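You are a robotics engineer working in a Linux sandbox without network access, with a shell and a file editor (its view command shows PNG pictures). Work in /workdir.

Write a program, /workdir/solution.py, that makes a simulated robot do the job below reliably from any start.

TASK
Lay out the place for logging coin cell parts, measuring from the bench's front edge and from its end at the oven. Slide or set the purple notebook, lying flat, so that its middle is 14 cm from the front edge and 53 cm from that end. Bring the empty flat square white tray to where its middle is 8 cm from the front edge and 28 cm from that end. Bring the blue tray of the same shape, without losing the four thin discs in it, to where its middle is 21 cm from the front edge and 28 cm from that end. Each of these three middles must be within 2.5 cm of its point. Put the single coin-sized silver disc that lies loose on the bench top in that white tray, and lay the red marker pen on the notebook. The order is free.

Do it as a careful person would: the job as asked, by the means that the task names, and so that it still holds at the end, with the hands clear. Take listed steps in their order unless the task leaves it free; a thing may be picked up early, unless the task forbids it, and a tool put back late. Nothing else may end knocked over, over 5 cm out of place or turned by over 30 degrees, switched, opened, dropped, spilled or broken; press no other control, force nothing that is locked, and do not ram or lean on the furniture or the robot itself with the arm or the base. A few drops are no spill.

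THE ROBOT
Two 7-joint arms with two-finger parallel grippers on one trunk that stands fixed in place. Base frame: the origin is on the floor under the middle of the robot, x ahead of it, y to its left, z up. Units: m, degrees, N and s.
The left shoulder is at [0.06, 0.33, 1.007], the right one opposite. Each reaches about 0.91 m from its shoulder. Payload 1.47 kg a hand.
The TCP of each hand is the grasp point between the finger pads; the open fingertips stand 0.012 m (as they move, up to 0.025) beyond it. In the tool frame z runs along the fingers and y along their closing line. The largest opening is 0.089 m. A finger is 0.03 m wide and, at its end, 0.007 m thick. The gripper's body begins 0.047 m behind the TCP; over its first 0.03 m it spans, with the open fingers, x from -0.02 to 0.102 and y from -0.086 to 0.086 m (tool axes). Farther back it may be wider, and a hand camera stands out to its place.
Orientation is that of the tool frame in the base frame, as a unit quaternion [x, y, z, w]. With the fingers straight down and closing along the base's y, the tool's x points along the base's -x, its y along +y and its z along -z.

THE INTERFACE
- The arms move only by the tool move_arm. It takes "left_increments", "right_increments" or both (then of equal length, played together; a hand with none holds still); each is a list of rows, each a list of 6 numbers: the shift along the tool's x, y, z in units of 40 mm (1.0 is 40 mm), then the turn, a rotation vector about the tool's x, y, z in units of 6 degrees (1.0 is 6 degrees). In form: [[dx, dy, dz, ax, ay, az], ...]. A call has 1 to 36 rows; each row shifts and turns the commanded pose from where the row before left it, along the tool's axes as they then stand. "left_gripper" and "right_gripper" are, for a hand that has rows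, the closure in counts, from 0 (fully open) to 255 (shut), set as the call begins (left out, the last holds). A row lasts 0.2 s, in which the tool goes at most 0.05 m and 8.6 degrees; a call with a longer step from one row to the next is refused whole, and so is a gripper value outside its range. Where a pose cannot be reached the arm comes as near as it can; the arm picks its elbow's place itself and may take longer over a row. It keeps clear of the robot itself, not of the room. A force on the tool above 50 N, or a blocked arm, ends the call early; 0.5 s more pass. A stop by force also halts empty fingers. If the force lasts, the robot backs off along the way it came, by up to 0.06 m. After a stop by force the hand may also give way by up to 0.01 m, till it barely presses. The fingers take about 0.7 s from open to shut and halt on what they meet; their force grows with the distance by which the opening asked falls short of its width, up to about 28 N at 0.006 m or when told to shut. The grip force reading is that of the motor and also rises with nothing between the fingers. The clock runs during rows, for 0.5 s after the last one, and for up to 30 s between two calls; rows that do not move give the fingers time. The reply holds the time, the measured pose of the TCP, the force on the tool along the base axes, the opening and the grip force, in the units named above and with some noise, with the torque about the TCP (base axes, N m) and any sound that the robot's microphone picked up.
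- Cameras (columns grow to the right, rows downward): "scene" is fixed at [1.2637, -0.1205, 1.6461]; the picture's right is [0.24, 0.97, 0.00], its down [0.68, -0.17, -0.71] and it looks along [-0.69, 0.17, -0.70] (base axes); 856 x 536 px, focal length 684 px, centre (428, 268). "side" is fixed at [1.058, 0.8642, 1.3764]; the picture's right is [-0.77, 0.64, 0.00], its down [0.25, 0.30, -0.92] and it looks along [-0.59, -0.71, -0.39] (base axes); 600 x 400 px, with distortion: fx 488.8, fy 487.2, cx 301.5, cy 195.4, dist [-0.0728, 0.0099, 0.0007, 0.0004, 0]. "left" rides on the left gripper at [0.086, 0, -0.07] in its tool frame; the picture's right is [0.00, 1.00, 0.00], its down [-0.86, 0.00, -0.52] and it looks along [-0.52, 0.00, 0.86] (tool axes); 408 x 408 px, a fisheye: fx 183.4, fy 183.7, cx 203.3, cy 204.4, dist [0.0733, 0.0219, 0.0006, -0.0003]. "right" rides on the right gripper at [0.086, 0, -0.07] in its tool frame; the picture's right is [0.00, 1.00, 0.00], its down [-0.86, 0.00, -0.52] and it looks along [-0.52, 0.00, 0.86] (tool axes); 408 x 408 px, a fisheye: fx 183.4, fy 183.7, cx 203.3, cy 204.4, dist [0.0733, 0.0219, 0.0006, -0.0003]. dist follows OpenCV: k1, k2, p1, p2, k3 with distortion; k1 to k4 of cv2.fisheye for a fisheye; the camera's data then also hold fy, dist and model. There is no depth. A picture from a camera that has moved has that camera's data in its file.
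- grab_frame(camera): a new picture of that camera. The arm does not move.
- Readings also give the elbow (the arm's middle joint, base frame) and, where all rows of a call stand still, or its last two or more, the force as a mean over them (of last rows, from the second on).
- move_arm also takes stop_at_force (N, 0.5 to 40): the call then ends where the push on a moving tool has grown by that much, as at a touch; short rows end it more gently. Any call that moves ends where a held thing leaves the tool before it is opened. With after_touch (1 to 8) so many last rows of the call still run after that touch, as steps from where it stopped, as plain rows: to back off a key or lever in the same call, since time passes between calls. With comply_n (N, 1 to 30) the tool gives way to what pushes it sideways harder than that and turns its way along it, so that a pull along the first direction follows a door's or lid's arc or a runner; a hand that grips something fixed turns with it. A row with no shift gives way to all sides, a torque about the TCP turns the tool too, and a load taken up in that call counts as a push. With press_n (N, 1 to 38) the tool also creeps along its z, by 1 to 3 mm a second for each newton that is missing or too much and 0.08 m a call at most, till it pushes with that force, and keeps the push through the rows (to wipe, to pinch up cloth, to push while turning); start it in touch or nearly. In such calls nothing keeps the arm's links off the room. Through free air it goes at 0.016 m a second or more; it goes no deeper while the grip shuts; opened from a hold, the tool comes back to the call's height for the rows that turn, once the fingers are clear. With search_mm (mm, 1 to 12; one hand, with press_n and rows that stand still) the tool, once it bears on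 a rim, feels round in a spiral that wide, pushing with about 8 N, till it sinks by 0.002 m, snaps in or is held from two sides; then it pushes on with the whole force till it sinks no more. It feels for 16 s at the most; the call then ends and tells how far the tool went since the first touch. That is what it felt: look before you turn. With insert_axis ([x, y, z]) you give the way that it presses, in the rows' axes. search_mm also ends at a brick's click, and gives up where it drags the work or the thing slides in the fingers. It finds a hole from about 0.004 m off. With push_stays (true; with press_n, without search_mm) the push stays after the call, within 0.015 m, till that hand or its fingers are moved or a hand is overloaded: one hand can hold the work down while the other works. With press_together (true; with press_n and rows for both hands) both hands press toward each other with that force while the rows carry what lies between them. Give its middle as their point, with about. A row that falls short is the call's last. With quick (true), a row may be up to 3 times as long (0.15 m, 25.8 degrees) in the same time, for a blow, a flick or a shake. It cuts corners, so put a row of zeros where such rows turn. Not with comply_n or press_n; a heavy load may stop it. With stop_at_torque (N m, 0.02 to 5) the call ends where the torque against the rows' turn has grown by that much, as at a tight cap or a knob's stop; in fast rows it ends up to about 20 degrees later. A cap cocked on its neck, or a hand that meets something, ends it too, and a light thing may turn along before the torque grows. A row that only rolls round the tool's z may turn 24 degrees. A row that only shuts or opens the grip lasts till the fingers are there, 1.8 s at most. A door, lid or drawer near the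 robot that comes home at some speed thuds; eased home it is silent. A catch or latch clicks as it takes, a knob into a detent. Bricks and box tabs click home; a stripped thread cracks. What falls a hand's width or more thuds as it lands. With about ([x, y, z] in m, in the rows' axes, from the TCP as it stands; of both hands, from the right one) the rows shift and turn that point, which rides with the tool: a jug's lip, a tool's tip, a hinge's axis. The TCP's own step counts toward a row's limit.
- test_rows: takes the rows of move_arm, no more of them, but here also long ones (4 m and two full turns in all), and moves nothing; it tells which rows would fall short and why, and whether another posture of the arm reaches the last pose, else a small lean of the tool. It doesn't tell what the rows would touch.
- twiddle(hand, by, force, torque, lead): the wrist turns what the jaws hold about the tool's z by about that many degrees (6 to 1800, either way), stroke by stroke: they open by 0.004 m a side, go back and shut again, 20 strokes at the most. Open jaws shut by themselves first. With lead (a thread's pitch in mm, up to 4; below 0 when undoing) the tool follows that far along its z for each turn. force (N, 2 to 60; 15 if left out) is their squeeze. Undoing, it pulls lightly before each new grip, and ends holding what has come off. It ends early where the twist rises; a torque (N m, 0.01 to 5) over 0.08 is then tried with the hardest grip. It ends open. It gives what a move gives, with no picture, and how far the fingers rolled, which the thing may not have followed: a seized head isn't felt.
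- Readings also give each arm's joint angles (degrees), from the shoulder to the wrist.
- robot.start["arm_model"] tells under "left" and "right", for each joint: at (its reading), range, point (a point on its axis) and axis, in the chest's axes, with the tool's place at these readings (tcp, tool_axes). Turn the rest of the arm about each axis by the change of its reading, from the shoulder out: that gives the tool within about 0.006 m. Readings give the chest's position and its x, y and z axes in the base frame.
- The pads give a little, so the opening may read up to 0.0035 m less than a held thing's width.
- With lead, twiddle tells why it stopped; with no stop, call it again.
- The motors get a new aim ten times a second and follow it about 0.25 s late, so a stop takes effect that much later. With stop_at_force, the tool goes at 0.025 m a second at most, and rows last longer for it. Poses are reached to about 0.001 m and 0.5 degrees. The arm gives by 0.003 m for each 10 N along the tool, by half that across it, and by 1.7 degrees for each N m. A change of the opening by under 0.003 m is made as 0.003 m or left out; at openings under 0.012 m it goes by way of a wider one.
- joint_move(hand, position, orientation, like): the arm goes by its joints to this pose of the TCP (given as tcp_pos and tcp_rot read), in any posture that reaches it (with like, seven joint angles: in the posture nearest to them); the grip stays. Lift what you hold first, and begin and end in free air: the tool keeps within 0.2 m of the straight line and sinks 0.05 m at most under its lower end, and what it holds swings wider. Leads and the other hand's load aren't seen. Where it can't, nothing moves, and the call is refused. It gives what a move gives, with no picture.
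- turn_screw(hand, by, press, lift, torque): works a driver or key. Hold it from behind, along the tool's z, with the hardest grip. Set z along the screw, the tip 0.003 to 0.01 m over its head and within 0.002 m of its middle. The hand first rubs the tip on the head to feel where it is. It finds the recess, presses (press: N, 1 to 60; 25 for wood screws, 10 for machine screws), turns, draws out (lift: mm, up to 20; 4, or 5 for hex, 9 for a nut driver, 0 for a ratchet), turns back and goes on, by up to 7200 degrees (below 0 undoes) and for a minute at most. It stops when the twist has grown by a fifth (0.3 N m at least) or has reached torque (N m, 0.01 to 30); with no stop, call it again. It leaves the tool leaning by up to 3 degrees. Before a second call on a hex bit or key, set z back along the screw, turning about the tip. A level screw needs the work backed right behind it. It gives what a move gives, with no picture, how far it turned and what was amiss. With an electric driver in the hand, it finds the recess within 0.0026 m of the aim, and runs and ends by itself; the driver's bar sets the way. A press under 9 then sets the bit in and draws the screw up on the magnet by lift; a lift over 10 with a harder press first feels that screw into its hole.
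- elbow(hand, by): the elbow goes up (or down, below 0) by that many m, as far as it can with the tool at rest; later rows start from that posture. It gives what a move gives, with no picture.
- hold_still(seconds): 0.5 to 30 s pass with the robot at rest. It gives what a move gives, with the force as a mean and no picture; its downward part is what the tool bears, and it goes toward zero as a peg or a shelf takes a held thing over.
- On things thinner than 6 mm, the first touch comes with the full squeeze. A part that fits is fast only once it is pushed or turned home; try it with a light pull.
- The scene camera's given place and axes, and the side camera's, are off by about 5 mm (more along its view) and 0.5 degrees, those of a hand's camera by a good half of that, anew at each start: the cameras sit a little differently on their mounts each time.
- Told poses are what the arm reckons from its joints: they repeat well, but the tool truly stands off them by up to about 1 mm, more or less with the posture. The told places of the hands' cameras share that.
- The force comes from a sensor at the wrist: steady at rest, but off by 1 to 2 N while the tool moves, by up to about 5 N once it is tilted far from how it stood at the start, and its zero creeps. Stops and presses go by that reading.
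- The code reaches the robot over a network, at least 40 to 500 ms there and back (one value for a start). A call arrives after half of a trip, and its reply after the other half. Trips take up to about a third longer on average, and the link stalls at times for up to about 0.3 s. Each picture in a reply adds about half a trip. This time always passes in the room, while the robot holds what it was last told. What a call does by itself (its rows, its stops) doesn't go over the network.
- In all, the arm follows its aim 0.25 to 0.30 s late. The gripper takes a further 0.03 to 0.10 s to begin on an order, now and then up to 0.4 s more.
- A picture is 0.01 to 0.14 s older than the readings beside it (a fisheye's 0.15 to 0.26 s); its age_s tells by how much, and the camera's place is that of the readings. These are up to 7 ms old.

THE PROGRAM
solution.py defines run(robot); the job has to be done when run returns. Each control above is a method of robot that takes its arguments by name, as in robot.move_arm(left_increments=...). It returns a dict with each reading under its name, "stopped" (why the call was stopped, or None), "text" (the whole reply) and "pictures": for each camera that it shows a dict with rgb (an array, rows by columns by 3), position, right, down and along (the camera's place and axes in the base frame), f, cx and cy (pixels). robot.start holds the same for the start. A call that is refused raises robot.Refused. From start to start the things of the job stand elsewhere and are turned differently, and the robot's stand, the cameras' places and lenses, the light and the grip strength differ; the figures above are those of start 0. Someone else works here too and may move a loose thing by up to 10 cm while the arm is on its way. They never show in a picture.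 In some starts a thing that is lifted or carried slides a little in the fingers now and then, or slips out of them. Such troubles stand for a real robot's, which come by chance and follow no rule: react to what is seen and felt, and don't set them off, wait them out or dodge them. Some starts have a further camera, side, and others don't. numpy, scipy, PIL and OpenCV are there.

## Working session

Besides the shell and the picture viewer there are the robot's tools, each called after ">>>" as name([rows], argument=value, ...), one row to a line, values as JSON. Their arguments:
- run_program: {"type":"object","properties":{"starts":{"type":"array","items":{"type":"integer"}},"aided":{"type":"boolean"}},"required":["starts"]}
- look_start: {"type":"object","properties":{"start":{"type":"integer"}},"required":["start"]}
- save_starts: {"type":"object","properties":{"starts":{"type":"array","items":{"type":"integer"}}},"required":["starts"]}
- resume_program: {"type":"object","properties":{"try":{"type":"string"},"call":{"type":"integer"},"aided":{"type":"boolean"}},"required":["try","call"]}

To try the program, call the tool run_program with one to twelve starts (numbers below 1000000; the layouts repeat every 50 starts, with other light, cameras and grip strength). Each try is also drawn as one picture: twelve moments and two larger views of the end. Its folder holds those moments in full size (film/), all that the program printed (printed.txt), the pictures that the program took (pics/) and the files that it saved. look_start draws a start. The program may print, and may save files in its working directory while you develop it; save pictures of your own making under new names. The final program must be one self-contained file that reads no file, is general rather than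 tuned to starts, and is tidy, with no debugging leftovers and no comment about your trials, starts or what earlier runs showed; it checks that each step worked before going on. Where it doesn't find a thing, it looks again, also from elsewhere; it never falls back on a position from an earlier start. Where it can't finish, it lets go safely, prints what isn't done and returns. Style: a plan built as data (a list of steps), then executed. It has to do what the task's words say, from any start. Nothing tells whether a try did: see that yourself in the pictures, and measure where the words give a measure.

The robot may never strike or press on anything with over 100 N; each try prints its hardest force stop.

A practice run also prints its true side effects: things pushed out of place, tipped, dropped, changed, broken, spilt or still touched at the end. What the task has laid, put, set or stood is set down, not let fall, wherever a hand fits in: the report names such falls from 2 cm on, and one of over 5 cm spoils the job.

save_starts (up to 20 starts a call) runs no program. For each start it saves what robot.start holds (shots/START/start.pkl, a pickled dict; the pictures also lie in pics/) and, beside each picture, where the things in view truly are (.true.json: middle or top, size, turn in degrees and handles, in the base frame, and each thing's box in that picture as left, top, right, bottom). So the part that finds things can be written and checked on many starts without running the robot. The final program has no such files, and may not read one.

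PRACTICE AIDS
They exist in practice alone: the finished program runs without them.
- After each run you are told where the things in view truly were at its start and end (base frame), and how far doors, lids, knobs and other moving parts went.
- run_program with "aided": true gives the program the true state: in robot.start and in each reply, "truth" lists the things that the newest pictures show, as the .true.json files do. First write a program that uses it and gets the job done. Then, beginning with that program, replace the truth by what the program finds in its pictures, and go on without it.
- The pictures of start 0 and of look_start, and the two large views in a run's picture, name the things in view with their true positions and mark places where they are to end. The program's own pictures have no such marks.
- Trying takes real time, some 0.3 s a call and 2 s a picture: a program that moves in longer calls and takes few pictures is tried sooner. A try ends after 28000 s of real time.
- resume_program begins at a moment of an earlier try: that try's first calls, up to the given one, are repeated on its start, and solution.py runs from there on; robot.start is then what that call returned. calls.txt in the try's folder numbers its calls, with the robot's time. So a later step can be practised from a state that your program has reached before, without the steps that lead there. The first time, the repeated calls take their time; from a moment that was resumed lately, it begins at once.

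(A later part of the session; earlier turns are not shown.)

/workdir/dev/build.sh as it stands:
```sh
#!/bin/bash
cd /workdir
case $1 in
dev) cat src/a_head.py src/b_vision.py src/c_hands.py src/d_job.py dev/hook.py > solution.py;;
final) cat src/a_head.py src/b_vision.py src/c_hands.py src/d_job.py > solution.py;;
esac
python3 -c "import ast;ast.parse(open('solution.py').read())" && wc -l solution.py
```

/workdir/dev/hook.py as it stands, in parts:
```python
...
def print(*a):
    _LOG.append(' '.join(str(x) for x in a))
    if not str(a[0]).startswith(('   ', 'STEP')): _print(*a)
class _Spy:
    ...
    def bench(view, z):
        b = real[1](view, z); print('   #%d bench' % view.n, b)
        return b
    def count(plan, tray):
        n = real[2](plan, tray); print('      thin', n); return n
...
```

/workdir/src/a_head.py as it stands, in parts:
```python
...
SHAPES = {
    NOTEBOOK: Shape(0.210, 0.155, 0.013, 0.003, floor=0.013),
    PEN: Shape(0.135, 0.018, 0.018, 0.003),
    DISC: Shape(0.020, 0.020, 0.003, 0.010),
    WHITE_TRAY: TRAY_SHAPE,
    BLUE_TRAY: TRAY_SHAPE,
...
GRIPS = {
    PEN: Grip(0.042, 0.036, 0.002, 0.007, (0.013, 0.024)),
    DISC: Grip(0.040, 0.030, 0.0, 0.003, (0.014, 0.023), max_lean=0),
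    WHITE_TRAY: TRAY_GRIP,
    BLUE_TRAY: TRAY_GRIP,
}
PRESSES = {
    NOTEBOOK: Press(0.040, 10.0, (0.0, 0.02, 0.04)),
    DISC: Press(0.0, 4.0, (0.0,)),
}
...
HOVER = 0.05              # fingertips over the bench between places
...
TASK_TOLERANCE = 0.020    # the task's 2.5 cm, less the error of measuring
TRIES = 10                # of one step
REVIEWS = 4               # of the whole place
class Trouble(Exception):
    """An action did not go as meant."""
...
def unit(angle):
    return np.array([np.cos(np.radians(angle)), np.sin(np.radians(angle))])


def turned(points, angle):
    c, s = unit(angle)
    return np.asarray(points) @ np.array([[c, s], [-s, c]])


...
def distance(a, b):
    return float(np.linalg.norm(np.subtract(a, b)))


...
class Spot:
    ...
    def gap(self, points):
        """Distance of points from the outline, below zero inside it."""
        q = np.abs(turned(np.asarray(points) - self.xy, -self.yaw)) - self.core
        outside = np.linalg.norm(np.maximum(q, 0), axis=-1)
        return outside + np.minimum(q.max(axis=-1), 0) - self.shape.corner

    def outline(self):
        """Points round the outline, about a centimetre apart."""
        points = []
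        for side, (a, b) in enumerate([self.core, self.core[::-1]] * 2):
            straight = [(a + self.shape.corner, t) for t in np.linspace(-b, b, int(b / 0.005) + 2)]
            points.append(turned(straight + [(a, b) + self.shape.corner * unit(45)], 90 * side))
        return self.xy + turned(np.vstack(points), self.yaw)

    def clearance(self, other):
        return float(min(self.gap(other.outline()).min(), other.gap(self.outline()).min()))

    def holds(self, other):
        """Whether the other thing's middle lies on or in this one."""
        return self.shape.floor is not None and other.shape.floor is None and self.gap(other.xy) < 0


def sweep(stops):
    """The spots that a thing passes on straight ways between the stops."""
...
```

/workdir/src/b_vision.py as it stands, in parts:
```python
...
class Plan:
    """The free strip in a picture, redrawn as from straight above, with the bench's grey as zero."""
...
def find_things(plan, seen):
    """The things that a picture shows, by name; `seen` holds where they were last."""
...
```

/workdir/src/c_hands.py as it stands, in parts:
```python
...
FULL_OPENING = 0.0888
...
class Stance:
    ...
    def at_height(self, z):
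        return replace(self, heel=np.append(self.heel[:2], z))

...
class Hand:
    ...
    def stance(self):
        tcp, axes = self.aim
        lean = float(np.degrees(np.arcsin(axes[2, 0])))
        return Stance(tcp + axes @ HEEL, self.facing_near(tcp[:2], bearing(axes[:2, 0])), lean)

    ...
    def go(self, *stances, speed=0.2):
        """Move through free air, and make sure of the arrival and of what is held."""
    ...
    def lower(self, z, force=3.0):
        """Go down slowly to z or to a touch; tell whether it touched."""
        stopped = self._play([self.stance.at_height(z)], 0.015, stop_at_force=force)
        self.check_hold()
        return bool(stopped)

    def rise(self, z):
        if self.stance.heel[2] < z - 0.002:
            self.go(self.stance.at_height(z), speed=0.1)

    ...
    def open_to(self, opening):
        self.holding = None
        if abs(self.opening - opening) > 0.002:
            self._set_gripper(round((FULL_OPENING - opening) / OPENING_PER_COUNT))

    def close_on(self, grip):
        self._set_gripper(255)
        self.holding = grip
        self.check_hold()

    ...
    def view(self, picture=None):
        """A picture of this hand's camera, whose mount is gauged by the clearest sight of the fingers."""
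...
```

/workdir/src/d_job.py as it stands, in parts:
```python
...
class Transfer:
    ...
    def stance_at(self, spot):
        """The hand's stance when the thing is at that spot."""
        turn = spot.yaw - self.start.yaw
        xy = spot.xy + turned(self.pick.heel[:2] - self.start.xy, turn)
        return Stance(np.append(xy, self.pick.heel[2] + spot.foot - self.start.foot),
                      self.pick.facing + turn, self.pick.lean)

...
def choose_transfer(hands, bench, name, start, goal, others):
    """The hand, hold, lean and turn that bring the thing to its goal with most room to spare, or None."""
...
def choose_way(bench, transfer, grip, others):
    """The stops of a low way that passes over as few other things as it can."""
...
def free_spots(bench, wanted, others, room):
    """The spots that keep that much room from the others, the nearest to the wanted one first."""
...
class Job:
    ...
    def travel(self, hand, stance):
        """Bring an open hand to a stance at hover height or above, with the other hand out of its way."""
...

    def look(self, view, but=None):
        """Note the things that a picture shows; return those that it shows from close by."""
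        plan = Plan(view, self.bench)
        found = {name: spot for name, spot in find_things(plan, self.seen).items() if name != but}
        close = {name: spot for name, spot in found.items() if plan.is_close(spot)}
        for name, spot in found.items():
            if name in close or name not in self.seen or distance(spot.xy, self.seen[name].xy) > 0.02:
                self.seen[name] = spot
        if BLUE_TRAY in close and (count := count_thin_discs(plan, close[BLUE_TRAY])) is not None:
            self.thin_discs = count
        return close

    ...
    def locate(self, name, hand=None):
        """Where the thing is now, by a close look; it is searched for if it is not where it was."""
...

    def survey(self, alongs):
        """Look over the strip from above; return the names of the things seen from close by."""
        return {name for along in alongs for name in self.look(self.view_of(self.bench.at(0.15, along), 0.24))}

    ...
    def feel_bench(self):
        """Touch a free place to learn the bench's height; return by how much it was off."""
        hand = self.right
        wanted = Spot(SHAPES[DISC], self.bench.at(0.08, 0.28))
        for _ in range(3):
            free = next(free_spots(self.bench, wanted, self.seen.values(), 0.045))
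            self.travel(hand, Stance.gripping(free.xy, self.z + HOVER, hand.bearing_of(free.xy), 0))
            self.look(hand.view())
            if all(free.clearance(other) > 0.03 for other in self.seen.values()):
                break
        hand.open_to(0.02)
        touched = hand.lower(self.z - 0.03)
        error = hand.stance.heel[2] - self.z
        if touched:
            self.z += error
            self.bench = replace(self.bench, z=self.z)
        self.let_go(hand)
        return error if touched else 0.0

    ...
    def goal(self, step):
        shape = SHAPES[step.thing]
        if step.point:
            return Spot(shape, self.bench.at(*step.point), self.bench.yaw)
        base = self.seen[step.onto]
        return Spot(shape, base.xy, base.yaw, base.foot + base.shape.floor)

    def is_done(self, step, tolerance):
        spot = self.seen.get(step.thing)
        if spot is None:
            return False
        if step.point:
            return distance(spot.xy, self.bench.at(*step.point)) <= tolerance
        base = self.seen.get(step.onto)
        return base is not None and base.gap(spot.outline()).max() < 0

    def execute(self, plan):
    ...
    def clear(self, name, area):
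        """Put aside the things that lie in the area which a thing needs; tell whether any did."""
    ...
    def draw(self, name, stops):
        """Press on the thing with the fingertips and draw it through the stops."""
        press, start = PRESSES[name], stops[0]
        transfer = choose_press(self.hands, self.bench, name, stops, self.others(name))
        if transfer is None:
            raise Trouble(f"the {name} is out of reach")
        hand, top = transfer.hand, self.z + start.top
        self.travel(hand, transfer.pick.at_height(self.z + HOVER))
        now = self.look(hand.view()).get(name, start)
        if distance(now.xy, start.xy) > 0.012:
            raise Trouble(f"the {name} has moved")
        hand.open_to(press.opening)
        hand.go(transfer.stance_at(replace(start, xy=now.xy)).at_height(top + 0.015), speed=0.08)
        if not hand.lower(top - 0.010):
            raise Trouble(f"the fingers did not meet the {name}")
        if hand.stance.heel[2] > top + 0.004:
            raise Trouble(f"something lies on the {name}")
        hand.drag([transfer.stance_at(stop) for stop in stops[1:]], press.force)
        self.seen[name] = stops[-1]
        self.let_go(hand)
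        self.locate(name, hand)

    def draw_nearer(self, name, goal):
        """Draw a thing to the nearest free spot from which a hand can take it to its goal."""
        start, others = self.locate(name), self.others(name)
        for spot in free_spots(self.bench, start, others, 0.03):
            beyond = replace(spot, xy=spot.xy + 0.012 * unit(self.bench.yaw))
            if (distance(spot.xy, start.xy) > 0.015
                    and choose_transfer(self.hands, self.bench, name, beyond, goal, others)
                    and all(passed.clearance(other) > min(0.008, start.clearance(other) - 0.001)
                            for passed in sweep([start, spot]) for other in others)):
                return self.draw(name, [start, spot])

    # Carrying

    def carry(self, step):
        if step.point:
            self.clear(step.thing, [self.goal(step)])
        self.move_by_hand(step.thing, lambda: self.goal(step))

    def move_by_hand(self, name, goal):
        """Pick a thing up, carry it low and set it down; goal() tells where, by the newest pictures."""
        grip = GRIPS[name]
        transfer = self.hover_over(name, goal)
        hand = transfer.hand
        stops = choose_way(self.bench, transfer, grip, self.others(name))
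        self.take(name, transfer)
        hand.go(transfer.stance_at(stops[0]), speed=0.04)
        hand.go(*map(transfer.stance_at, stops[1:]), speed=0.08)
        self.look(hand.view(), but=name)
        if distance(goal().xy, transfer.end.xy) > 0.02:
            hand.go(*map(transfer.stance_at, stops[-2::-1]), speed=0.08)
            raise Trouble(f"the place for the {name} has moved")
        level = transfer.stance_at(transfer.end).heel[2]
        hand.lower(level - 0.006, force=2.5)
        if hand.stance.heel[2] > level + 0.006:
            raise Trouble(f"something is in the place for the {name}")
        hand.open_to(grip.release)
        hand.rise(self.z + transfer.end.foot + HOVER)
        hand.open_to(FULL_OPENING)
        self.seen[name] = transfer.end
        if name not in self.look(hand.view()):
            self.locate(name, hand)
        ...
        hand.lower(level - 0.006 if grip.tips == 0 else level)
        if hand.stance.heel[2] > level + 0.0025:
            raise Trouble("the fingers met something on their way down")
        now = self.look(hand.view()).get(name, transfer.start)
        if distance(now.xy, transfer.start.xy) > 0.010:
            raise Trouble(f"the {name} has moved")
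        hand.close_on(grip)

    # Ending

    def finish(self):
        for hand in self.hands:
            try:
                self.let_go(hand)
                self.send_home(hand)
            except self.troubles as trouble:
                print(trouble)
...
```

View /workdir/dev/m1.png

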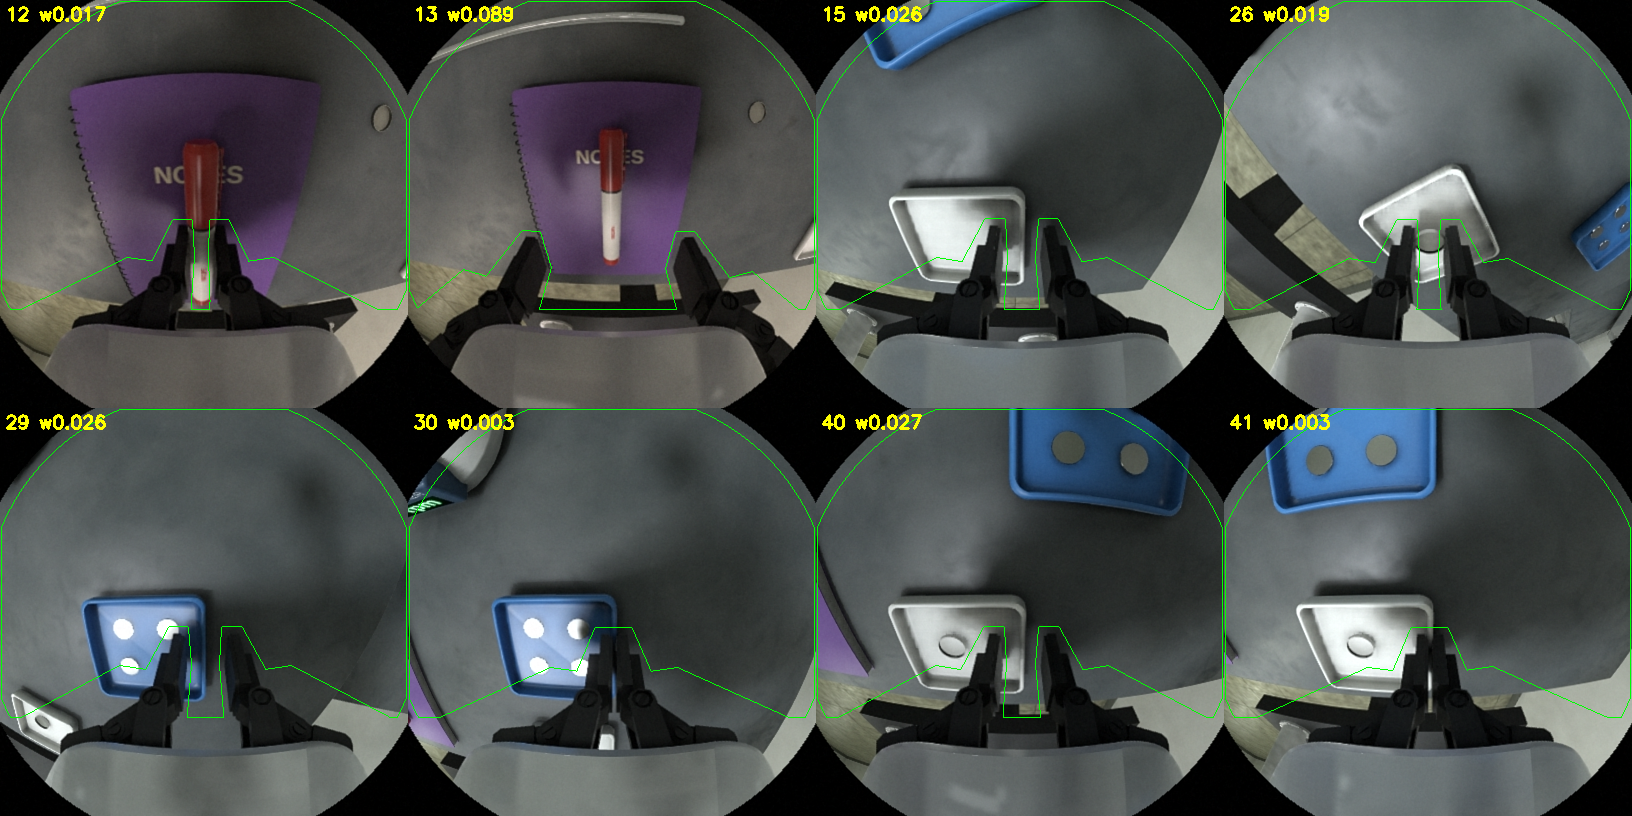

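```bash
cd /workdir && python3 - <<'E'
import re
p='src/d_job.py'; s=open(p).read()
def rep(a,b,cnt=1):
    global s
    assert s.count(a)==cnt,(a,s.count(a))
    s=s.replace(a,b)

rep('''    def look(self, view, but=None):
        """Note the things that a picture shows; return those that it shows from close by."""
        plan = Plan(view, self.bench)
        found = {name: spot for name, spot in find_things(plan, self.seen).items() if name != but}
''','''    def look(self, view, names=SHAPES):
        """Note which of these things a picture shows; return those that it shows from close by."""
        plan = Plan(view, self.bench)
        found = {name: spot for name, spot in find_things(plan, self.seen).items() if name in names}
''')
rep('''    def survey(self, alongs):''','''    def expect(self, name, spot):
        if distance(self.seen[name].xy, spot.xy) > SURPRISE:
            raise Trouble(f"the {name} is not where it was last seen")

    def note_move(self, name, start, end):
        """Until a picture tells better, a moved thing and what lay on it are where they were brought."""
        turn = end.yaw - start.yaw
        for other, spot in self.seen.items():
            if start.holds(spot):
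                self.seen[other] = replace(spot, xy=end.xy + turned(spot.xy - start.xy, turn), yaw=spot.yaw + turn)
        self.seen[name] = end

    def survey(self, alongs):''')
rep("base.gap(spot.outline()).max() < 0\n","base.gap(spot.outline()).max() < 0.002\n")
rep('''        now = self.look(hand.view()).get(name, start)
        if distance(now.xy, start.xy) > 0.012:
            raise Trouble(f"the {name} has moved")
        hand.open_to(press.opening)
        hand.go(transfer.stance_at(replace(start, xy=now.xy)).at_height(top + 0.015), speed=0.08)
''','''        self.look(hand.view())
        self.expect(name, start)
        hand.open_to(press.opening)
        hand.go(transfer.stance_at(replace(start, xy=self.seen[name].xy)).at_height(top + 0.015), speed=0.08)
''')
rep('''        self.seen[name] = stops[-1]
''','''        self.note_move(name, start, stops[-1])
''')
i=s.index('    def draw_nearer'); j=s.index('    # Ending')
s=s[:i]+'''    def draw_nearer(self, name, goal):
        """Draw a thing to the nearest free spot from which a hand can easily take it to its goal."""
        thought = self.seen[name]
        start, others = self.locate(name), self.others(name)
        self.expect(name, thought)
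        for spot in free_spots(self.bench, start, others, 0.03):
            beyond = replace(spot, xy=spot.xy + 0.025 * unit(self.bench.yaw))
            if (distance(spot.xy, start.xy) > SURPRISE
                    and choose_transfer(self.hands, self.bench, name, beyond, goal, others)
                    and all(passed.clearance(other) > min(0.008, start.clearance(other) - 0.001)
                            for passed in sweep([start, spot]) for other in others)):
                return self.draw(name, [start, spot])

    # Carrying

    def carry(self, step):
        if step.onto or not self.clear(step.thing, [self.goal(step)]):
            self.move_by_hand(step.thing, lambda: self.goal(step), step.onto)

    def move_by_hand(self, name, goal, onto=None):
        """Pick a thing up, carry it low and set it down; goal() tells where, by the newest pictures."""
        def transfer_by(hands):
            return choose_transfer(hands, self.bench, name, self.seen[name], goal(), self.others(name))

        transfer = transfer_by(self.hands)
        if transfer:
            self.hover_over(name, transfer)
            transfer = transfer_by([transfer.hand])
        if transfer is None and name in PRESSES:
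            return self.draw_nearer(name, goal())
        if transfer is None:
            raise Trouble(f"no hand can take the {name} from where it lies to its place")
        hand, stops = transfer.hand, choose_way(self.bench, transfer, GRIPS[name], self.others(name))
        self.take(name, transfer)
        hand.go(transfer.stance_at(stops[0]), speed=0.04)
        hand.go(*map(transfer.stance_at, stops[1:]), speed=0.08)
        if onto and onto in self.look(hand.view(), [onto]) and distance(goal().xy, transfer.end.xy) > SURPRISE:
            hand.go(*map(transfer.stance_at, stops[-2::-1]), speed=0.08)
            raise Trouble(f"the {onto} has moved")
        self.set_down(name, transfer)

    def hover_over(self, name, transfer):
        """Hold the open hand over the thing and see from there that it is where it was thought."""
        hand = transfer.hand
        self.travel(hand, transfer.pick.at_height(self.z + transfer.start.foot + HOVER))
        if name not in self.look(hand.view()):
            self.locate(name, hand)
        self.expect(name, transfer.start)

    def take(self, name, transfer):
        """Lower the fingers round the thing, see that it is still there, and close them."""
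        grip, hand, level = GRIPS[name], transfer.hand, transfer.pick.heel[2]
        self.travel(hand, transfer.pick.at_height(self.z + transfer.start.foot + HOVER))
        hand.open_to(grip.approach)
        hand.lower(level - 0.006 if grip.tips == 0 else level)
        if hand.stance.heel[2] > level + 0.0025:
            raise Trouble("the fingers met something on their way down")
        self.look(hand.view(), [name])
        self.expect(name, transfer.start)
        hand.close_on(grip)

    def set_down(self, name, transfer):
        """Lower the thing until it bears, let go, and see where it lies."""
        hand, level = transfer.hand, transfer.stance_at(transfer.end).heel[2]
        hand.lower(level - 0.006, force=2.5)
        self.note_move(name, transfer.start, transfer.end)
        if hand.stance.heel[2] > level + 0.006:
            raise Trouble(f"something is in the place for the {name}")
        hand.open_to(GRIPS[name].release)
        hand.rise(self.z + transfer.end.foot + HOVER)
        hand.open_to(FULL_OPENING)
        if name not in self.look(hand.view()):
            self.locate(name, hand)

'''+s[j:]
open(p,'w').write(s)
p='src/a_head.py'; s=open(p).read()
rep('''TRIES = 10                # of one step''','''SURPRISE = 0.015          # a thing this far from where it was thought calls for new plans
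TRIES = 12                # of one step''')
open(p,'w').write(s)
E
dev/build.sh dev
cat > dev/result.py <<'E'
"""summary of dev runs from log.txt"""
import sys,glob,re,pickle,os,numpy as np
for r in sorted(glob.glob('/workdir/runs/'+sys.argv[1]),key=lambda p:(p.split('_')[0],int(p.split('start')[-1]))):
    if not os.path.exists(r+'/log.txt'): print(r,'no log'); continue
    L=open(r+'/log.txt').read().split('\n')
    t=[float(x) for l in L for x in re.findall(r' t([0-9.]+) ',l)]
    steps=''.join({'notebook':'N','marker pen':'P','white tray':'W','silver disc':'D','blue tray':'B'}[l[5:]] for l in L if l.startswith('STEP'))
    bad=[l.strip()[:200] for l in L if ' sees ' in l and any(float(e)>(14 if '~' not in part else 25) for part in l.split(';') for e in re.findall(r'err ([0-9.]+)',part))]
    F=max(np.linalg.norm(eval(x)) for l in L for x in re.findall(r' F (\[[^]]*\])',l))
    print(os.path.basename(r),'t%.0f'%t[-1],steps,'Fmax %.0f'%F)
    for b in bad: print('     BAD',b)
    for l in L:
        if l.startswith('   #') and l.rstrip().endswith("']") and 'move_' in l: print('     ODD',l.split()[0],l[l.index("['"):][:150])
E
```

```text
1305 solution.py
```

>>> run_program(starts=[3,12,24,4,5,6,8,9], aided=true)

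```text
start 3: the program ran to its end; ended at 172 s after 99 calls; force stops 0; side effects: none; picture: runs/011_start3/film.png
truly, at the start (base frame, m): notebook middle [0.506, 0.379, 0.866], turned -90.0 degrees; front strip of the bench top [0.57, 0.6, 0.86], turned -90.0 degrees; cell parts tray middle [0.576, -0.325, 0.867], turned 168.0 degrees; cell parts tray middle [0.688, -0.282, 0.867], turned -5.0 degrees; coin cell can middle [0.599, -0.248, 0.861], turned 10.0 degrees; marker pen middle [0.566, -0.093, 0.869], turned -179.0 degrees; stirring rod middle [0.73, 0.15, 0.863], turned -88.0 degrees; coin cell spacer middle [0.672, -0.266, 0.864], turned -5.0 degrees; coin cell spacer middle [0.67, -0.297, 0.864], turned -5.0 degrees; coin cell spacer middle [0.705, -0.269, 0.864], turned -5.0 degrees; coin cell spacer middle [0.702, -0.3, 0.864], turned -5.0 degrees; pellet press power button middle [0.83, 0.095, 0.955], slid to -0.0 (shut 0.0, open 0.002); pellet press release button middle [0.857, 0.095, 0.976], slid to -0.0 (shut 0.0, open 0.002)
truly, at the end (base frame, m): notebook middle [0.577, 0.086, 0.866], turned -91.0 degrees; front strip of the bench top [0.57, 0.6, 0.86], turned -90.0 degrees; cell parts tray middle [0.512, -0.167, 0.867], turned -180.0 degrees; cell parts tray middle [0.643, -0.169, 0.867], turned 0.0 degrees; coin cell can middle [0.508, -0.168, 0.865], turned 10.0 degrees; marker pen middle [0.579, 0.087, 0.882], turned -180.0 degrees; coin cell spacer middle [0.627, -0.185, 0.864], turned 0.0 degrees; coin cell spacer middle [0.627, -0.154, 0.864], turned 0.0 degrees; coin cell spacer middle [0.66, -0.185, 0.864], turned 0.0 degrees; coin cell spacer middle [0.66, -0.154, 0.864], turned 0.0 degrees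; stirring rod middle [0.73, 0.15, 0.863], turned -88.0 degrees
truly, parts that move: pellet press power button slides from 0 (shut) to 2 (open) mm: -0 at the start, -0 to -0 on the way, -0 at the end; pellet press release button slides from 0 (shut) to 2 (open) mm: -0 at the start, -0 to -0 on the way, -0 at the end; mixer cup slides from 0 (shut) to 3 (open) mm: -0 at the start, -0 to -0 on the way, -0 at the end; stirrer plate heat dial turns from 270 (shut) to 0 (open) degrees: 270 at the start, 270 to 270 on the way, 270 at the end; top bench unit drawer slides from 0 (shut) to 475 (open) mm: 0 at the start, 0 to 0 on the way, 0 at the end; stirrer plate stir dial turns from 0 (shut) to 180 (open) degrees: 0 at the start, 0 to 0 on the way, 0 at the end; pellet press start button slides from 0 (shut) to 2 (open) mm: -0 at the start, -0 to -0 on the way, -0 at the end
Done: everything is in its place.

start 12: the program ran to its end; ended at 250 s after 152 calls; force stops 0; side effects: none; picture: runs/011_start12/film.png
truly, at the start (base frame, m): notebook middle [0.603, 0.39, 0.866], turned -90.0 degrees; front strip of the bench top [0.57, 0.65, 0.86], turned -90.0 degrees; cell parts tray middle [0.497, -0.276, 0.867], turned 145.0 degrees; cell parts tray middle [0.632, -0.253, 0.867], turned 177.0 degrees; coin cell can middle [0.44, 0.14, 0.861], turned -74.0 degrees; marker pen middle [0.51, -0.015, 0.869], turned -15.0 degrees; coin cell spacer middle [0.617, -0.236, 0.864], turned 177.0 degrees; coin cell spacer middle [0.615, -0.267, 0.864], turned 177.0 degrees; coin cell spacer middle [0.65, -0.238, 0.864], turned 177.0 degrees; coin cell spacer middle [0.648, -0.269, 0.864], turned 177.0 degrees; stirring rod middle [0.73,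 0.2, 0.863], turned -88.0 degrees
truly, at the end (base frame, m): notebook middle [0.575, 0.134, 0.866], turned -90.0 degrees; front strip of the bench top [0.57, 0.65, 0.86], turned -90.0 degrees; cell parts tray middle [0.512, -0.117, 0.867], turned -180.0 degrees; cell parts tray middle [0.641, -0.118, 0.867], turned -180.0 degrees; coin cell can middle [0.508, -0.117, 0.865], turned -75.0 degrees; marker pen middle [0.58, 0.129, 0.882], turned -1.0 degrees; coin cell spacer middle [0.624, -0.131, 0.864], turned 174.0 degrees; coin cell spacer middle [0.657, -0.131, 0.864], turned 176.0 degrees; coin cell spacer middle [0.625, -0.1, 0.864], turned -179.0 degrees; coin cell spacer middle [0.658, -0.102, 0.864], turned 178.0 degrees; stirring rod middle [0.73, 0.2, 0.863], turned -88.0 degrees
truly, parts that move: mixer cup slides from 0 (shut) to 3 (open) mm: -0 at the start, -0 to -0 on the way, -0 at the end; stirrer plate heat dial turns from 270 (shut) to 0 (open) degrees: 270 at the start, 270 to 270 on the way, 270 at the end; stirrer plate stir dial turns from 0 (shut) to 180 (open) degrees: 0 at the start, 0 to 0 on the way, 0 at the end; top bench unit drawer slides from 0 (shut) to 475 (open) mm: 0 at the start, 0 to 0 on the way, 0 at the end; pellet press power button slides from 0 (shut) to 2 (open) mm: -0 at the start, -0 to -0 on the way, -0 at the end; pellet press release button slides from 0 (shut) to 2 (open) mm: -0 at the start, -0 to -0 on the way, -0 at the end; pellet press start button slides from 0 (shut) to 2 (open) mm: -0 at the start, -0 to -0 on the way, -0 at the end; pellet press guard door turns from 0 (shut) to 115 (open) degrees: 0 at the start, 0 to 0 on the way, 0 at the end
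notebook: the notebook is not where it was last seen
white tray: the right hand has no proper hold (opening 0.0000 m)
blue tray: the right hand has no proper hold (opening 0.0000 m)
Done: everything is in its place.

start 24: the program ran to its end; ended at 266 s after 146 calls; force stops 0; side effects: none; picture: runs/011_start24/film.png
truly, at the start (base frame, m): notebook middle [0.604, 0.389, 0.866], turned -90.0 degrees; front strip of the bench top [0.67, 0.65, 0.86], turned -90.0 degrees; cell parts tray middle [0.631, -0.279, 0.867], turned 134.0 degrees; cell parts tray middle [0.772, -0.27, 0.867], turned 50.0 degrees; coin cell can middle [0.791, -0.003, 0.861], turned 15.0 degrees; marker pen middle [0.543, 0.081, 0.869], turned 90.0 degrees
truly, at the end (base frame, m): notebook middle [0.673, 0.137, 0.866], turned -88.0 degrees; front strip of the bench top [0.67, 0.65, 0.86], turned -90.0 degrees; cell parts tray middle [0.61, -0.115, 0.867], turned 90.0 degrees; cell parts tray middle [0.739, -0.116, 0.867], turned 90.0 degrees; coin cell can middle [0.607, -0.117, 0.865], turned 24.0 degrees; marker pen middle [0.678, 0.137, 0.882], turned -177.0 degrees; coin cell spacer middle [0.725, -0.133, 0.864], turned 90.0 degrees; coin cell spacer middle [0.725, -0.1, 0.864], turned 90.0 degrees; coin cell spacer middle [0.756, -0.133, 0.864], turned 90.0 degrees
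truly, parts that move: mixer cup slides from 0 (shut) to 3 (open) mm: -0 at the start, -0 to -0 on the way, -0 at the end; pellet press power button slides from 0 (shut) to 2 (open) mm: -0 at the start, -0 to -0 on the way, -0 at the end; pellet press release button slides from 0 (shut) to 2 (open) mm: -0 at the start, -0 to -0 on the way, -0 at the end; pellet press start button slides from 0 (shut) to 2 (open) mm: -0 at the start, -0 to -0 on the way, -0 at the end; top bench unit drawer slides from 0 (shut) to 475 (open) mm: 0 at the start, 0 to 0 on the way, 0 at the end; pellet press guard door turns from 0 (shut) to 115 (open) degrees: 0 at the start, 0 to 0 on the way, 0 at the end; stirrer plate heat dial turns from 270 (shut) to 0 (open) degrees: 270 at the start, 270 to 270 on the way, 270 at the end; second bench unit drawer slides from 0 (shut) to 475 (open) mm: 0 at the start, 0 to 0 on the way, 0 at the end
white tray: the right hand has no proper hold (opening 0.0000 m)
Done: everything is in its place.

start 4: the program ran to its end; ended at 171 s after 119 calls; force stops 0; side effects: none; picture: runs/011_start4/film.png
truly, at the start (base frame, m): notebook middle [0.56, 0.328, 0.866], turned -90.0 degrees; front strip of the bench top [0.57, 0.7, 0.86], turned -90.0 degrees; cell parts tray middle [0.528, -0.249, 0.867], turned -22.0 degrees; cell parts tray middle [0.646, -0.23, 0.867], turned 80.0 degrees; coin cell can middle [0.643, 0.006, 0.861], turned 178.0 degrees; marker pen middle [0.51, 0.035, 0.869], turned -15.0 degrees; coin cell spacer middle [0.634, -0.212, 0.864], turned 80.0 degrees; coin cell spacer middle [0.628, -0.244, 0.864], turned 80.0 degrees; coin cell spacer middle [0.665, -0.217, 0.864], turned 80.0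 degrees; coin cell spacer middle [0.659, -0.25, 0.864], turned 80.0 degrees
truly, at the end (base frame, m): notebook middle [0.575, 0.191, 0.866], turned -90.0 degrees; front strip of the bench top [0.57, 0.7, 0.86], turned -90.0 degrees; cell parts tray middle [0.516, -0.064, 0.867], turned 0.0 degrees; cell parts tray middle [0.642, -0.066, 0.867], turned 90.0 degrees; coin cell can middle [0.513, -0.067, 0.865], turned 178.0 degrees; marker pen middle [0.578, 0.189, 0.882], turned 1.0 degrees; stirring rod middle [0.73, 0.25, 0.863], turned -88.0 degrees; coin cell spacer middle [0.627, -0.083, 0.864], turned 90.0 degrees; coin cell spacer middle [0.658, -0.083, 0.864], turned 90.0 degrees; coin cell spacer middle [0.627, -0.05, 0.864], turned 90.0 degrees; coin cell spacer middle [0.658, -0.05, 0.864], turned 90.0 degrees; pellet press power button middle [0.83, 0.195, 0.955], slid to -0.0 (shut 0.0, open 0.002)
truly, parts that move: pellet press power button slides from 0 (shut) to 2 (open) mm: -0 at the start, -0 to -0 on the way, -0 at the end; stirrer plate stir dial turns from 0 (shut) to 180 (open) degrees: 0 at the start, 0 to 0 on the way, 0 at the end; stirrer plate heat dial turns from 270 (shut) to 0 (open) degrees: 270 at the start, 270 to 270 on the way, 270 at the end; mixer cup slides from 0 (shut) to 3 (open) mm: -0 at the start, -0 to -0 on the way, -0 at the end; pellet press release button slides from 0 (shut) to 2 (open) mm: -0 at the start, -0 to -0 on the way, -0 at the end; pellet press start button slides from 0 (shut) to 2 (open) mm: -0 at the start, -0 to -0 on the way, -0 at the end
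marker pen: something is in the place for the marker pen
white tray: the right hand has no proper hold (opening 0.0000 m)
Done: everything is in its place.

start 5: the program ran to its end; ended at 162 s after 103 calls; force stops 0; side effects: none; picture: runs/011_start5/film.png
truly, at the start (base frame, m): notebook middle [0.593, 0.216, 0.866], turned -90.0 degrees; front strip of the bench top [0.57, 0.65, 0.86], turned -90.0 degrees; cell parts tray middle [0.483, -0.254, 0.867], turned -147.0 degrees; cell parts tray middle [0.648, -0.291, 0.867], turned 62.0 degrees; coin cell can middle [0.63, -0.02, 0.861], turned -90.0 degrees; marker pen middle [0.51, -0.015, 0.869], turned -15.0 degrees; coin cell spacer middle [0.627, -0.299, 0.864], turned 62.0 degrees; coin cell spacer middle [0.642, -0.27, 0.864], turned 62.0 degrees; coin cell spacer middle [0.654, -0.314, 0.864], turned 62.0 degrees; coin cell spacer middle [0.67, -0.284, 0.864], turned 62.0 degrees
truly, at the end (base frame, m): notebook middle [0.574, 0.136, 0.866], turned -91.0 degrees; front strip of the bench top [0.57, 0.65, 0.86], turned -90.0 degrees; cell parts tray middle [0.512, -0.119, 0.867], turned -179.0 degrees; cell parts tray middle [0.642, -0.119, 0.867], turned 0.0 degrees; coin cell can middle [0.51, -0.117, 0.865], turned -90.0 degrees; marker pen middle [0.578, 0.133, 0.882], turned -1.0 degrees; coin cell spacer middle [0.625, -0.135, 0.864], turned 0.0 degrees; coin cell spacer middle [0.625, -0.104, 0.864], turned 0.0 degrees; coin cell spacer middle [0.658, -0.135, 0.864], turned 0.0 degrees; coin cell spacer middle [0.658, -0.104, 0.864], turned 0.0 degrees; stirring rod middle [0.73, 0.2, 0.863], turned -88.0 degrees
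truly, parts that move: mixer cup slides from 0 (shut) to 3 (open) mm: -0 at the start, -0 to -0 on the way, -0 at the end; stirrer plate heat dial turns from 270 (shut) to 0 (open) degrees: 270 at the start, 270 to 270 on the way, 270 at the end; stirrer plate stir dial turns from 0 (shut) to 180 (open) degrees: 0 at the start, 0 to 0 on the way, 0 at the end; top bench unit drawer slides from 0 (shut) to 475 (open) mm: 0 at the start, 0 to 0 on the way, 0 at the end; pellet press power button slides from 0 (shut) to 2 (open) mm: -0 at the start, -0 to -0 on the way, -0 at the end; pellet press release button slides from 0 (shut) to 2 (open) mm: -0 at the start, -0 to -0 on the way, -0 at the end; pellet press start button slides from 0 (shut) to 2 (open) mm: -0 at the start, -0 to -0 on the way, -0 at the end; pellet press guard door turns from 0 (shut) to 115 (open) degrees: 0 at the start, 0 to 0 on the way, 0 at the end
white tray: the white tray is not where it was last seen
Done: everything is in its place.

start 6: the program ran to its end; ended at 204 s after 115 calls; force stops 0; side effects: none; picture: runs/011_start6/film.png
truly, at the start (base frame, m): notebook middle [0.57, 0.437, 0.866], turned -90.0 degrees; front strip of the bench top [0.62, 0.65, 0.86], turned -90.0 degrees; cell parts tray middle [0.557, -0.271, 0.867], turned -170.0 degrees; cell parts tray middle [0.698, -0.23, 0.867], turned 144.0 degrees; coin cell can middle [0.737, -0.025, 0.861], turned 134.0 degrees; marker pen middle [0.56, -0.015, 0.869], turned -15.0 degrees; coin cell spacer middle [0.676, -0.233, 0.864], turned 144.0 degrees; coin cell spacer middle [0.694, -0.208, 0.864], turned 144.0 degrees; coin cell spacer middle [0.703, -0.252, 0.864], turned 144.0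 degrees; coin cell spacer middle [0.721, -0.227, 0.864], turned 144.0 degrees
truly, at the end (base frame, m): notebook middle [0.624, 0.136, 0.866], turned -89.0 degrees; front strip of the bench top [0.62, 0.65, 0.86], turned -90.0 degrees; cell parts tray middle [0.563, -0.12, 0.867], turned 180.0 degrees; cell parts tray middle [0.692, -0.121, 0.867], turned 180.0 degrees; coin cell can middle [0.563, -0.118, 0.865], turned 138.0 degrees; marker pen middle [0.63, 0.131, 0.882], turned 1.0 degrees; coin cell spacer middle [0.676, -0.136, 0.864], turned 180.0 degrees; coin cell spacer middle [0.676, -0.105, 0.864], turned 180.0 degrees; coin cell spacer middle [0.709, -0.136, 0.864], turned 180.0 degrees; coin cell spacer middle [0.709, -0.105, 0.864], turned 180.0 degrees; stirring rod middle [0.78, 0.2, 0.863], turned -88.0 degrees
truly, parts that move: mixer cup slides from 0 (shut) to 3 (open) mm: -0 at the start, -0 to -0 on the way, -0 at the end; pellet press power button slides from 0 (shut) to 2 (open) mm: -0 at the start, -0 to -0 on the way, -0 at the end; pellet press release button slides from 0 (shut) to 2 (open) mm: -0 at the start, -0 to -0 on the way, -0 at the end; pellet press start button slides from 0 (shut) to 2 (open) mm: -0 at the start, -0 to -0 on the way, -0 at the end; stirrer plate heat dial turns from 270 (shut) to 0 (open) degrees: 270 at the start, 270 to 270 on the way, 270 at the end; stirrer plate stir dial turns from 0 (shut) to 180 (open) degrees: 0 at the start, 0 to 0 on the way, 0 at the end
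Done: everything is in its place.

start 8: the program ran to its end; ended at 191 s after 115 calls; force stops 0; side effects: none; picture: runs/011_start8/film.png
truly, at the start (base frame, m): notebook middle [0.622, 0.337, 0.866], turned -90.0 degrees; front strip of the bench top [0.67, 0.65, 0.86], turned -90.0 degrees; cell parts tray middle [0.581, -0.289, 0.867], turned 60.0 degrees; cell parts tray middle [0.781, -0.277, 0.867], turned -1.0 degrees; coin cell can middle [0.724, -0.051, 0.861], turned -16.0 degrees; marker pen middle [0.592, -0.023, 0.869], turned -179.0 degrees
truly, at the end (base frame, m): notebook middle [0.67, 0.136, 0.866], turned -90.0 degrees; front strip of the bench top [0.67, 0.65, 0.86], turned -90.0 degrees; cell parts tray middle [0.612, -0.118, 0.867], turned 90.0 degrees; cell parts tray middle [0.742, -0.119, 0.867], turned 0.0 degrees; coin cell can middle [0.61, -0.114, 0.865], turned 2.0 degrees; marker pen middle [0.673, 0.141, 0.882], turned -179.0 degrees; coin cell spacer middle [0.724, -0.135, 0.864], turned 1.0 degrees; coin cell spacer middle [0.724, -0.104, 0.864], turned 1.0 degrees; coin cell spacer middle [0.758, -0.136, 0.864], turned -4.0 degrees
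truly, parts that move: mixer cup slides from 0 (shut) to 3 (open) mm: -0 at the start, -0 to -0 on the way, -0 at the end; pellet press power button slides from 0 (shut) to 2 (open) mm: -0 at the start, -0 to -0 on the way, -0 at the end; pellet press release button slides from 0 (shut) to 2 (open) mm: -0 at the start, -0 to -0 on the way, -0 at the end; top bench unit drawer slides from 0 (shut) to 475 (open) mm: 0 at the start, 0 to 0 on the way, 0 at the end; pellet press start button slides from 0 (shut) to 2 (open) mm: -0 at the start, -0 to -0 on the way, -0 at the end; pellet press guard door turns from 0 (shut) to 115 (open) degrees: 0 at the start, 0 to 0 on the way, 0 at the end; stirrer plate heat dial turns from 270 (shut) to 0 (open) degrees: 270 at the start, 270 to 270 on the way, 270 at the end; second bench unit drawer slides from 0 (shut) to 475 (open) mm: 0 at the start, 0 to 0 on the way, 0 at the end
Done: everything is in its place.

start 9: the program ran to its end; ended at 193 s after 128 calls; force stops 0; side effects: none; picture: runs/011_start9/film.png
truly, at the start (base frame, m): notebook middle [0.652, 0.272, 0.866], turned -90.0 degrees; front strip of the bench top [0.62, 0.65, 0.86], turned -90.0 degrees; cell parts tray middle [0.564, -0.207, 0.867], turned -29.0 degrees; cell parts tray middle [0.75, -0.258, 0.867], turned 143.0 degrees; coin cell can middle [0.668, -0.007, 0.861], turned 160.0 degrees; marker pen middle [0.56, -0.015, 0.869], turned -15.0 degrees; teaspoon middle [0.79, 0.78, 0.867], turned -86.0 degrees; coin cell spacer middle [0.728, -0.26, 0.864], turned 143.0 degrees
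truly, at the end (base frame, m): notebook middle [0.622, 0.135, 0.866], turned -90.0 degrees; front strip of the bench top [0.62, 0.65, 0.86], turned -90.0 degrees; cell parts tray middle [0.562, -0.118, 0.867], turned 0.0 degrees; cell parts tray middle [0.692, -0.12, 0.867], turned 180.0 degrees; coin cell can middle [0.56, -0.119, 0.865], turned 164.0 degrees; marker pen middle [0.626, 0.131, 0.882], turned 0.0 degrees; coin cell spacer middle [0.677, -0.135, 0.864], turned -180.0 degrees; coin cell spacer middle [0.676, -0.104, 0.864], turned 180.0 degrees; coin cell spacer middle [0.709, -0.135, 0.864], turned 180.0 degrees; coin cell spacer middle [0.709, -0.104, 0.864], turned 180.0 degrees; stirring rod middle [0.78, 0.2, 0.863], turned -88.0 degrees
truly, parts that move: mixer cup slides from 0 (shut) to 3 (open) mm: -0 at the start, -0 to -0 on the way, -0 at the end; pellet press power button slides from 0 (shut) to 2 (open) mm: -0 at the start, -0 to -0 on the way, -0 at the end; top bench unit drawer slides from 0 (shut) to 475 (open) mm: 0 at the start, 0 to 0 on the way, 0 at the end; pellet press guard door turns from 0 (shut) to 115 (open) degrees: 0 at the start, 0 to 0 on the way, 0 at the end; stirrer plate heat dial turns from 270 (shut) to 0 (open) degrees: 270 at the start, 270 to 270 on the way, 270 at the end; second bench unit drawer slides from 0 (shut) to 475 (open) mm: 0 at the start, 0 to 0 on the way, 0 at the end; stirrer plate stir dial turns from 0 (shut) to 180 (open) degrees: 0 at the start, 0 to 0 on the way, 0 at the end
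Done: everything is in its place.
```

```bash
cd /workdir && python3 dev/result.py '011_*'; cat dev/ctx.sh; cut -c1-200 runs/011_start4/log.txt | sed 's/ q \[[^]]*\]//' | grep -B14 -A8 "something is in"
```

```text
011_start3 t172 NPWDB Fmax 12
011_start4 t170 NPWWDB Fmax 11
011_start5 t162 NPWWDB Fmax 12
     BAD #51 v14 sees blue tray [ 0.649 -0.291] 62 err 1.5; white tray [ 0.499 -0.278] 33 err 22.4 (0.2s)
011_start6 t204 NPWDDB Fmax 11
011_start8 t191 NPWDDB Fmax 11
011_start9 t193 NNPWDDB Fmax 11
     BAD #11 v5 sees notebook [0.652 0.271] 0 err 0.8; silver disc~ [0.7   0.701] 0 err 708.6 (0.3s)
011_start12 t249 NNNPWWDBB Fmax 12
011_start24 t266 NNPWWDDB Fmax 17
#!/bin/bash
# ctx.sh run before after
grep -n -B$2 -A$3 -E '^[a-z].*:|^the ' runs/$1/log.txt | sed -E 's/ q \[[^]]*\]//; s/ F \[[^]]*\]//; s/^[0-9]+[-:] *//; s/the force on the tool changed.*/TOUCH/; s/\((left|right) hand\): //' | cut -c1-170
STEP marker pen
   #34 t56.3 move_ l n5  pos [0.511, 0.0373, 0.9368] w 0.0888 F [0.2, 0.2, 0.2]  
   #35 v10 sees marker pen [0.508 0.037] -16 err 3.2; silver disc [0.644 0.006] 0 err 0.9 (0.1s)
   #36 t57.4 move_ l n1  pos [0.5083, 0.0374, 0.9365] w 0.0888 F [0.2, 0.0, -0.1]  
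   #37 t58.6 move_ l n1 {'left_gripper': 134} pos [0.5082, 0.0375, 0.9364] w 0.0422 F [0.1, -0.2, 0.0]  
   #38 t62.5 move_ l n17 {'stop_at_force': 3.0} pos [0.5088, 0.0369, 0.8883] w 0.0422 F [0.1, 0.1, 0.0]  
   #39 v11 sees marker pen [0.504 0.037] -16 err 6.2 (0.1s)
   #40 t64.0 move_ l n1 {'left_gripper': 255} pos [0.5088, 0.0368, 0.8886] w 0.0166 F [0.0, -0.1, 0.2]  
      TRUE marker pen now [0.51, 0.035, 0.889] yaw -16.0 tilt 1 (was [0.51, 0.035, 0.869] yaw -16.0)
   #41 t65.1 move_ l n3  pos [0.5085, 0.037, 0.9092] w 0.0166 F [-0.2, -0.1, -0.9]  
      TRUE marker pen now [0.578, 0.189, 0.882] yaw 1.0 tilt 18 (was [0.51, 0.035, 0.889] yaw -16.0)
   #42 t67.9 move_ l n11  pos [0.5769, 0.1906, 0.9087] w 0.0155 F [-0.3, -0.1, -0.1]  
   #43 v12 sees  (0.1s)
   #44 t69.2 move_ l n5 {'stop_at_force': 2.5} pos [0.5771, 0.1907, 0.9084] w 0.0155 F [-0.8, -0.2, 0.6]  2 (left hand): the force on the tool changed by as much as was 
marker pen: something is in the place for the marker pen
   #45 t70.2 move_ l n9 {'stop_at_force': 3.0} pos [0.5773, 0.1906, 0.9084] w 0.0155 F [-0.4, -0.1, 0.5]  2 (left hand): the force on the tool changed by as much as was 
   #46 t71.2 move_ l n1 {'left_gripper': 151} pos [0.5773, 0.1906, 0.9084] w 0.0363 F [-0.3, 0.0, 0.2]  
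   #47 t72.1 move_ l n2  pos [0.5774, 0.1902, 0.9348] w 0.0363 F [-0.5, 0.2, -0.5]  
   #48 t73.5 move_ l n1 {'left_gripper': 0} pos [0.5774, 0.1902, 0.9347] w 0.0888 F [-0.2, -0.2, 0.3]  
   #49 t74.8 move_ l n3  pos [0.5331, 0.202, 0.96] w 0.0888 F [0.1, -0.2, 0.1]  
   #50 v13 sees notebook [0.576 0.188] 0 err 3.0; marker pen [0.578 0.19 ] 0 err 1.3; silver disc [0.642 0.009] 0 err 3.1 (0.2s)
STEP white tray
   #51 t77.0 move_ l n6  pos [0.4342, 0.3285, 1.0824] w 0.0888 F [-0.2, -0.1, 0.2]  
```

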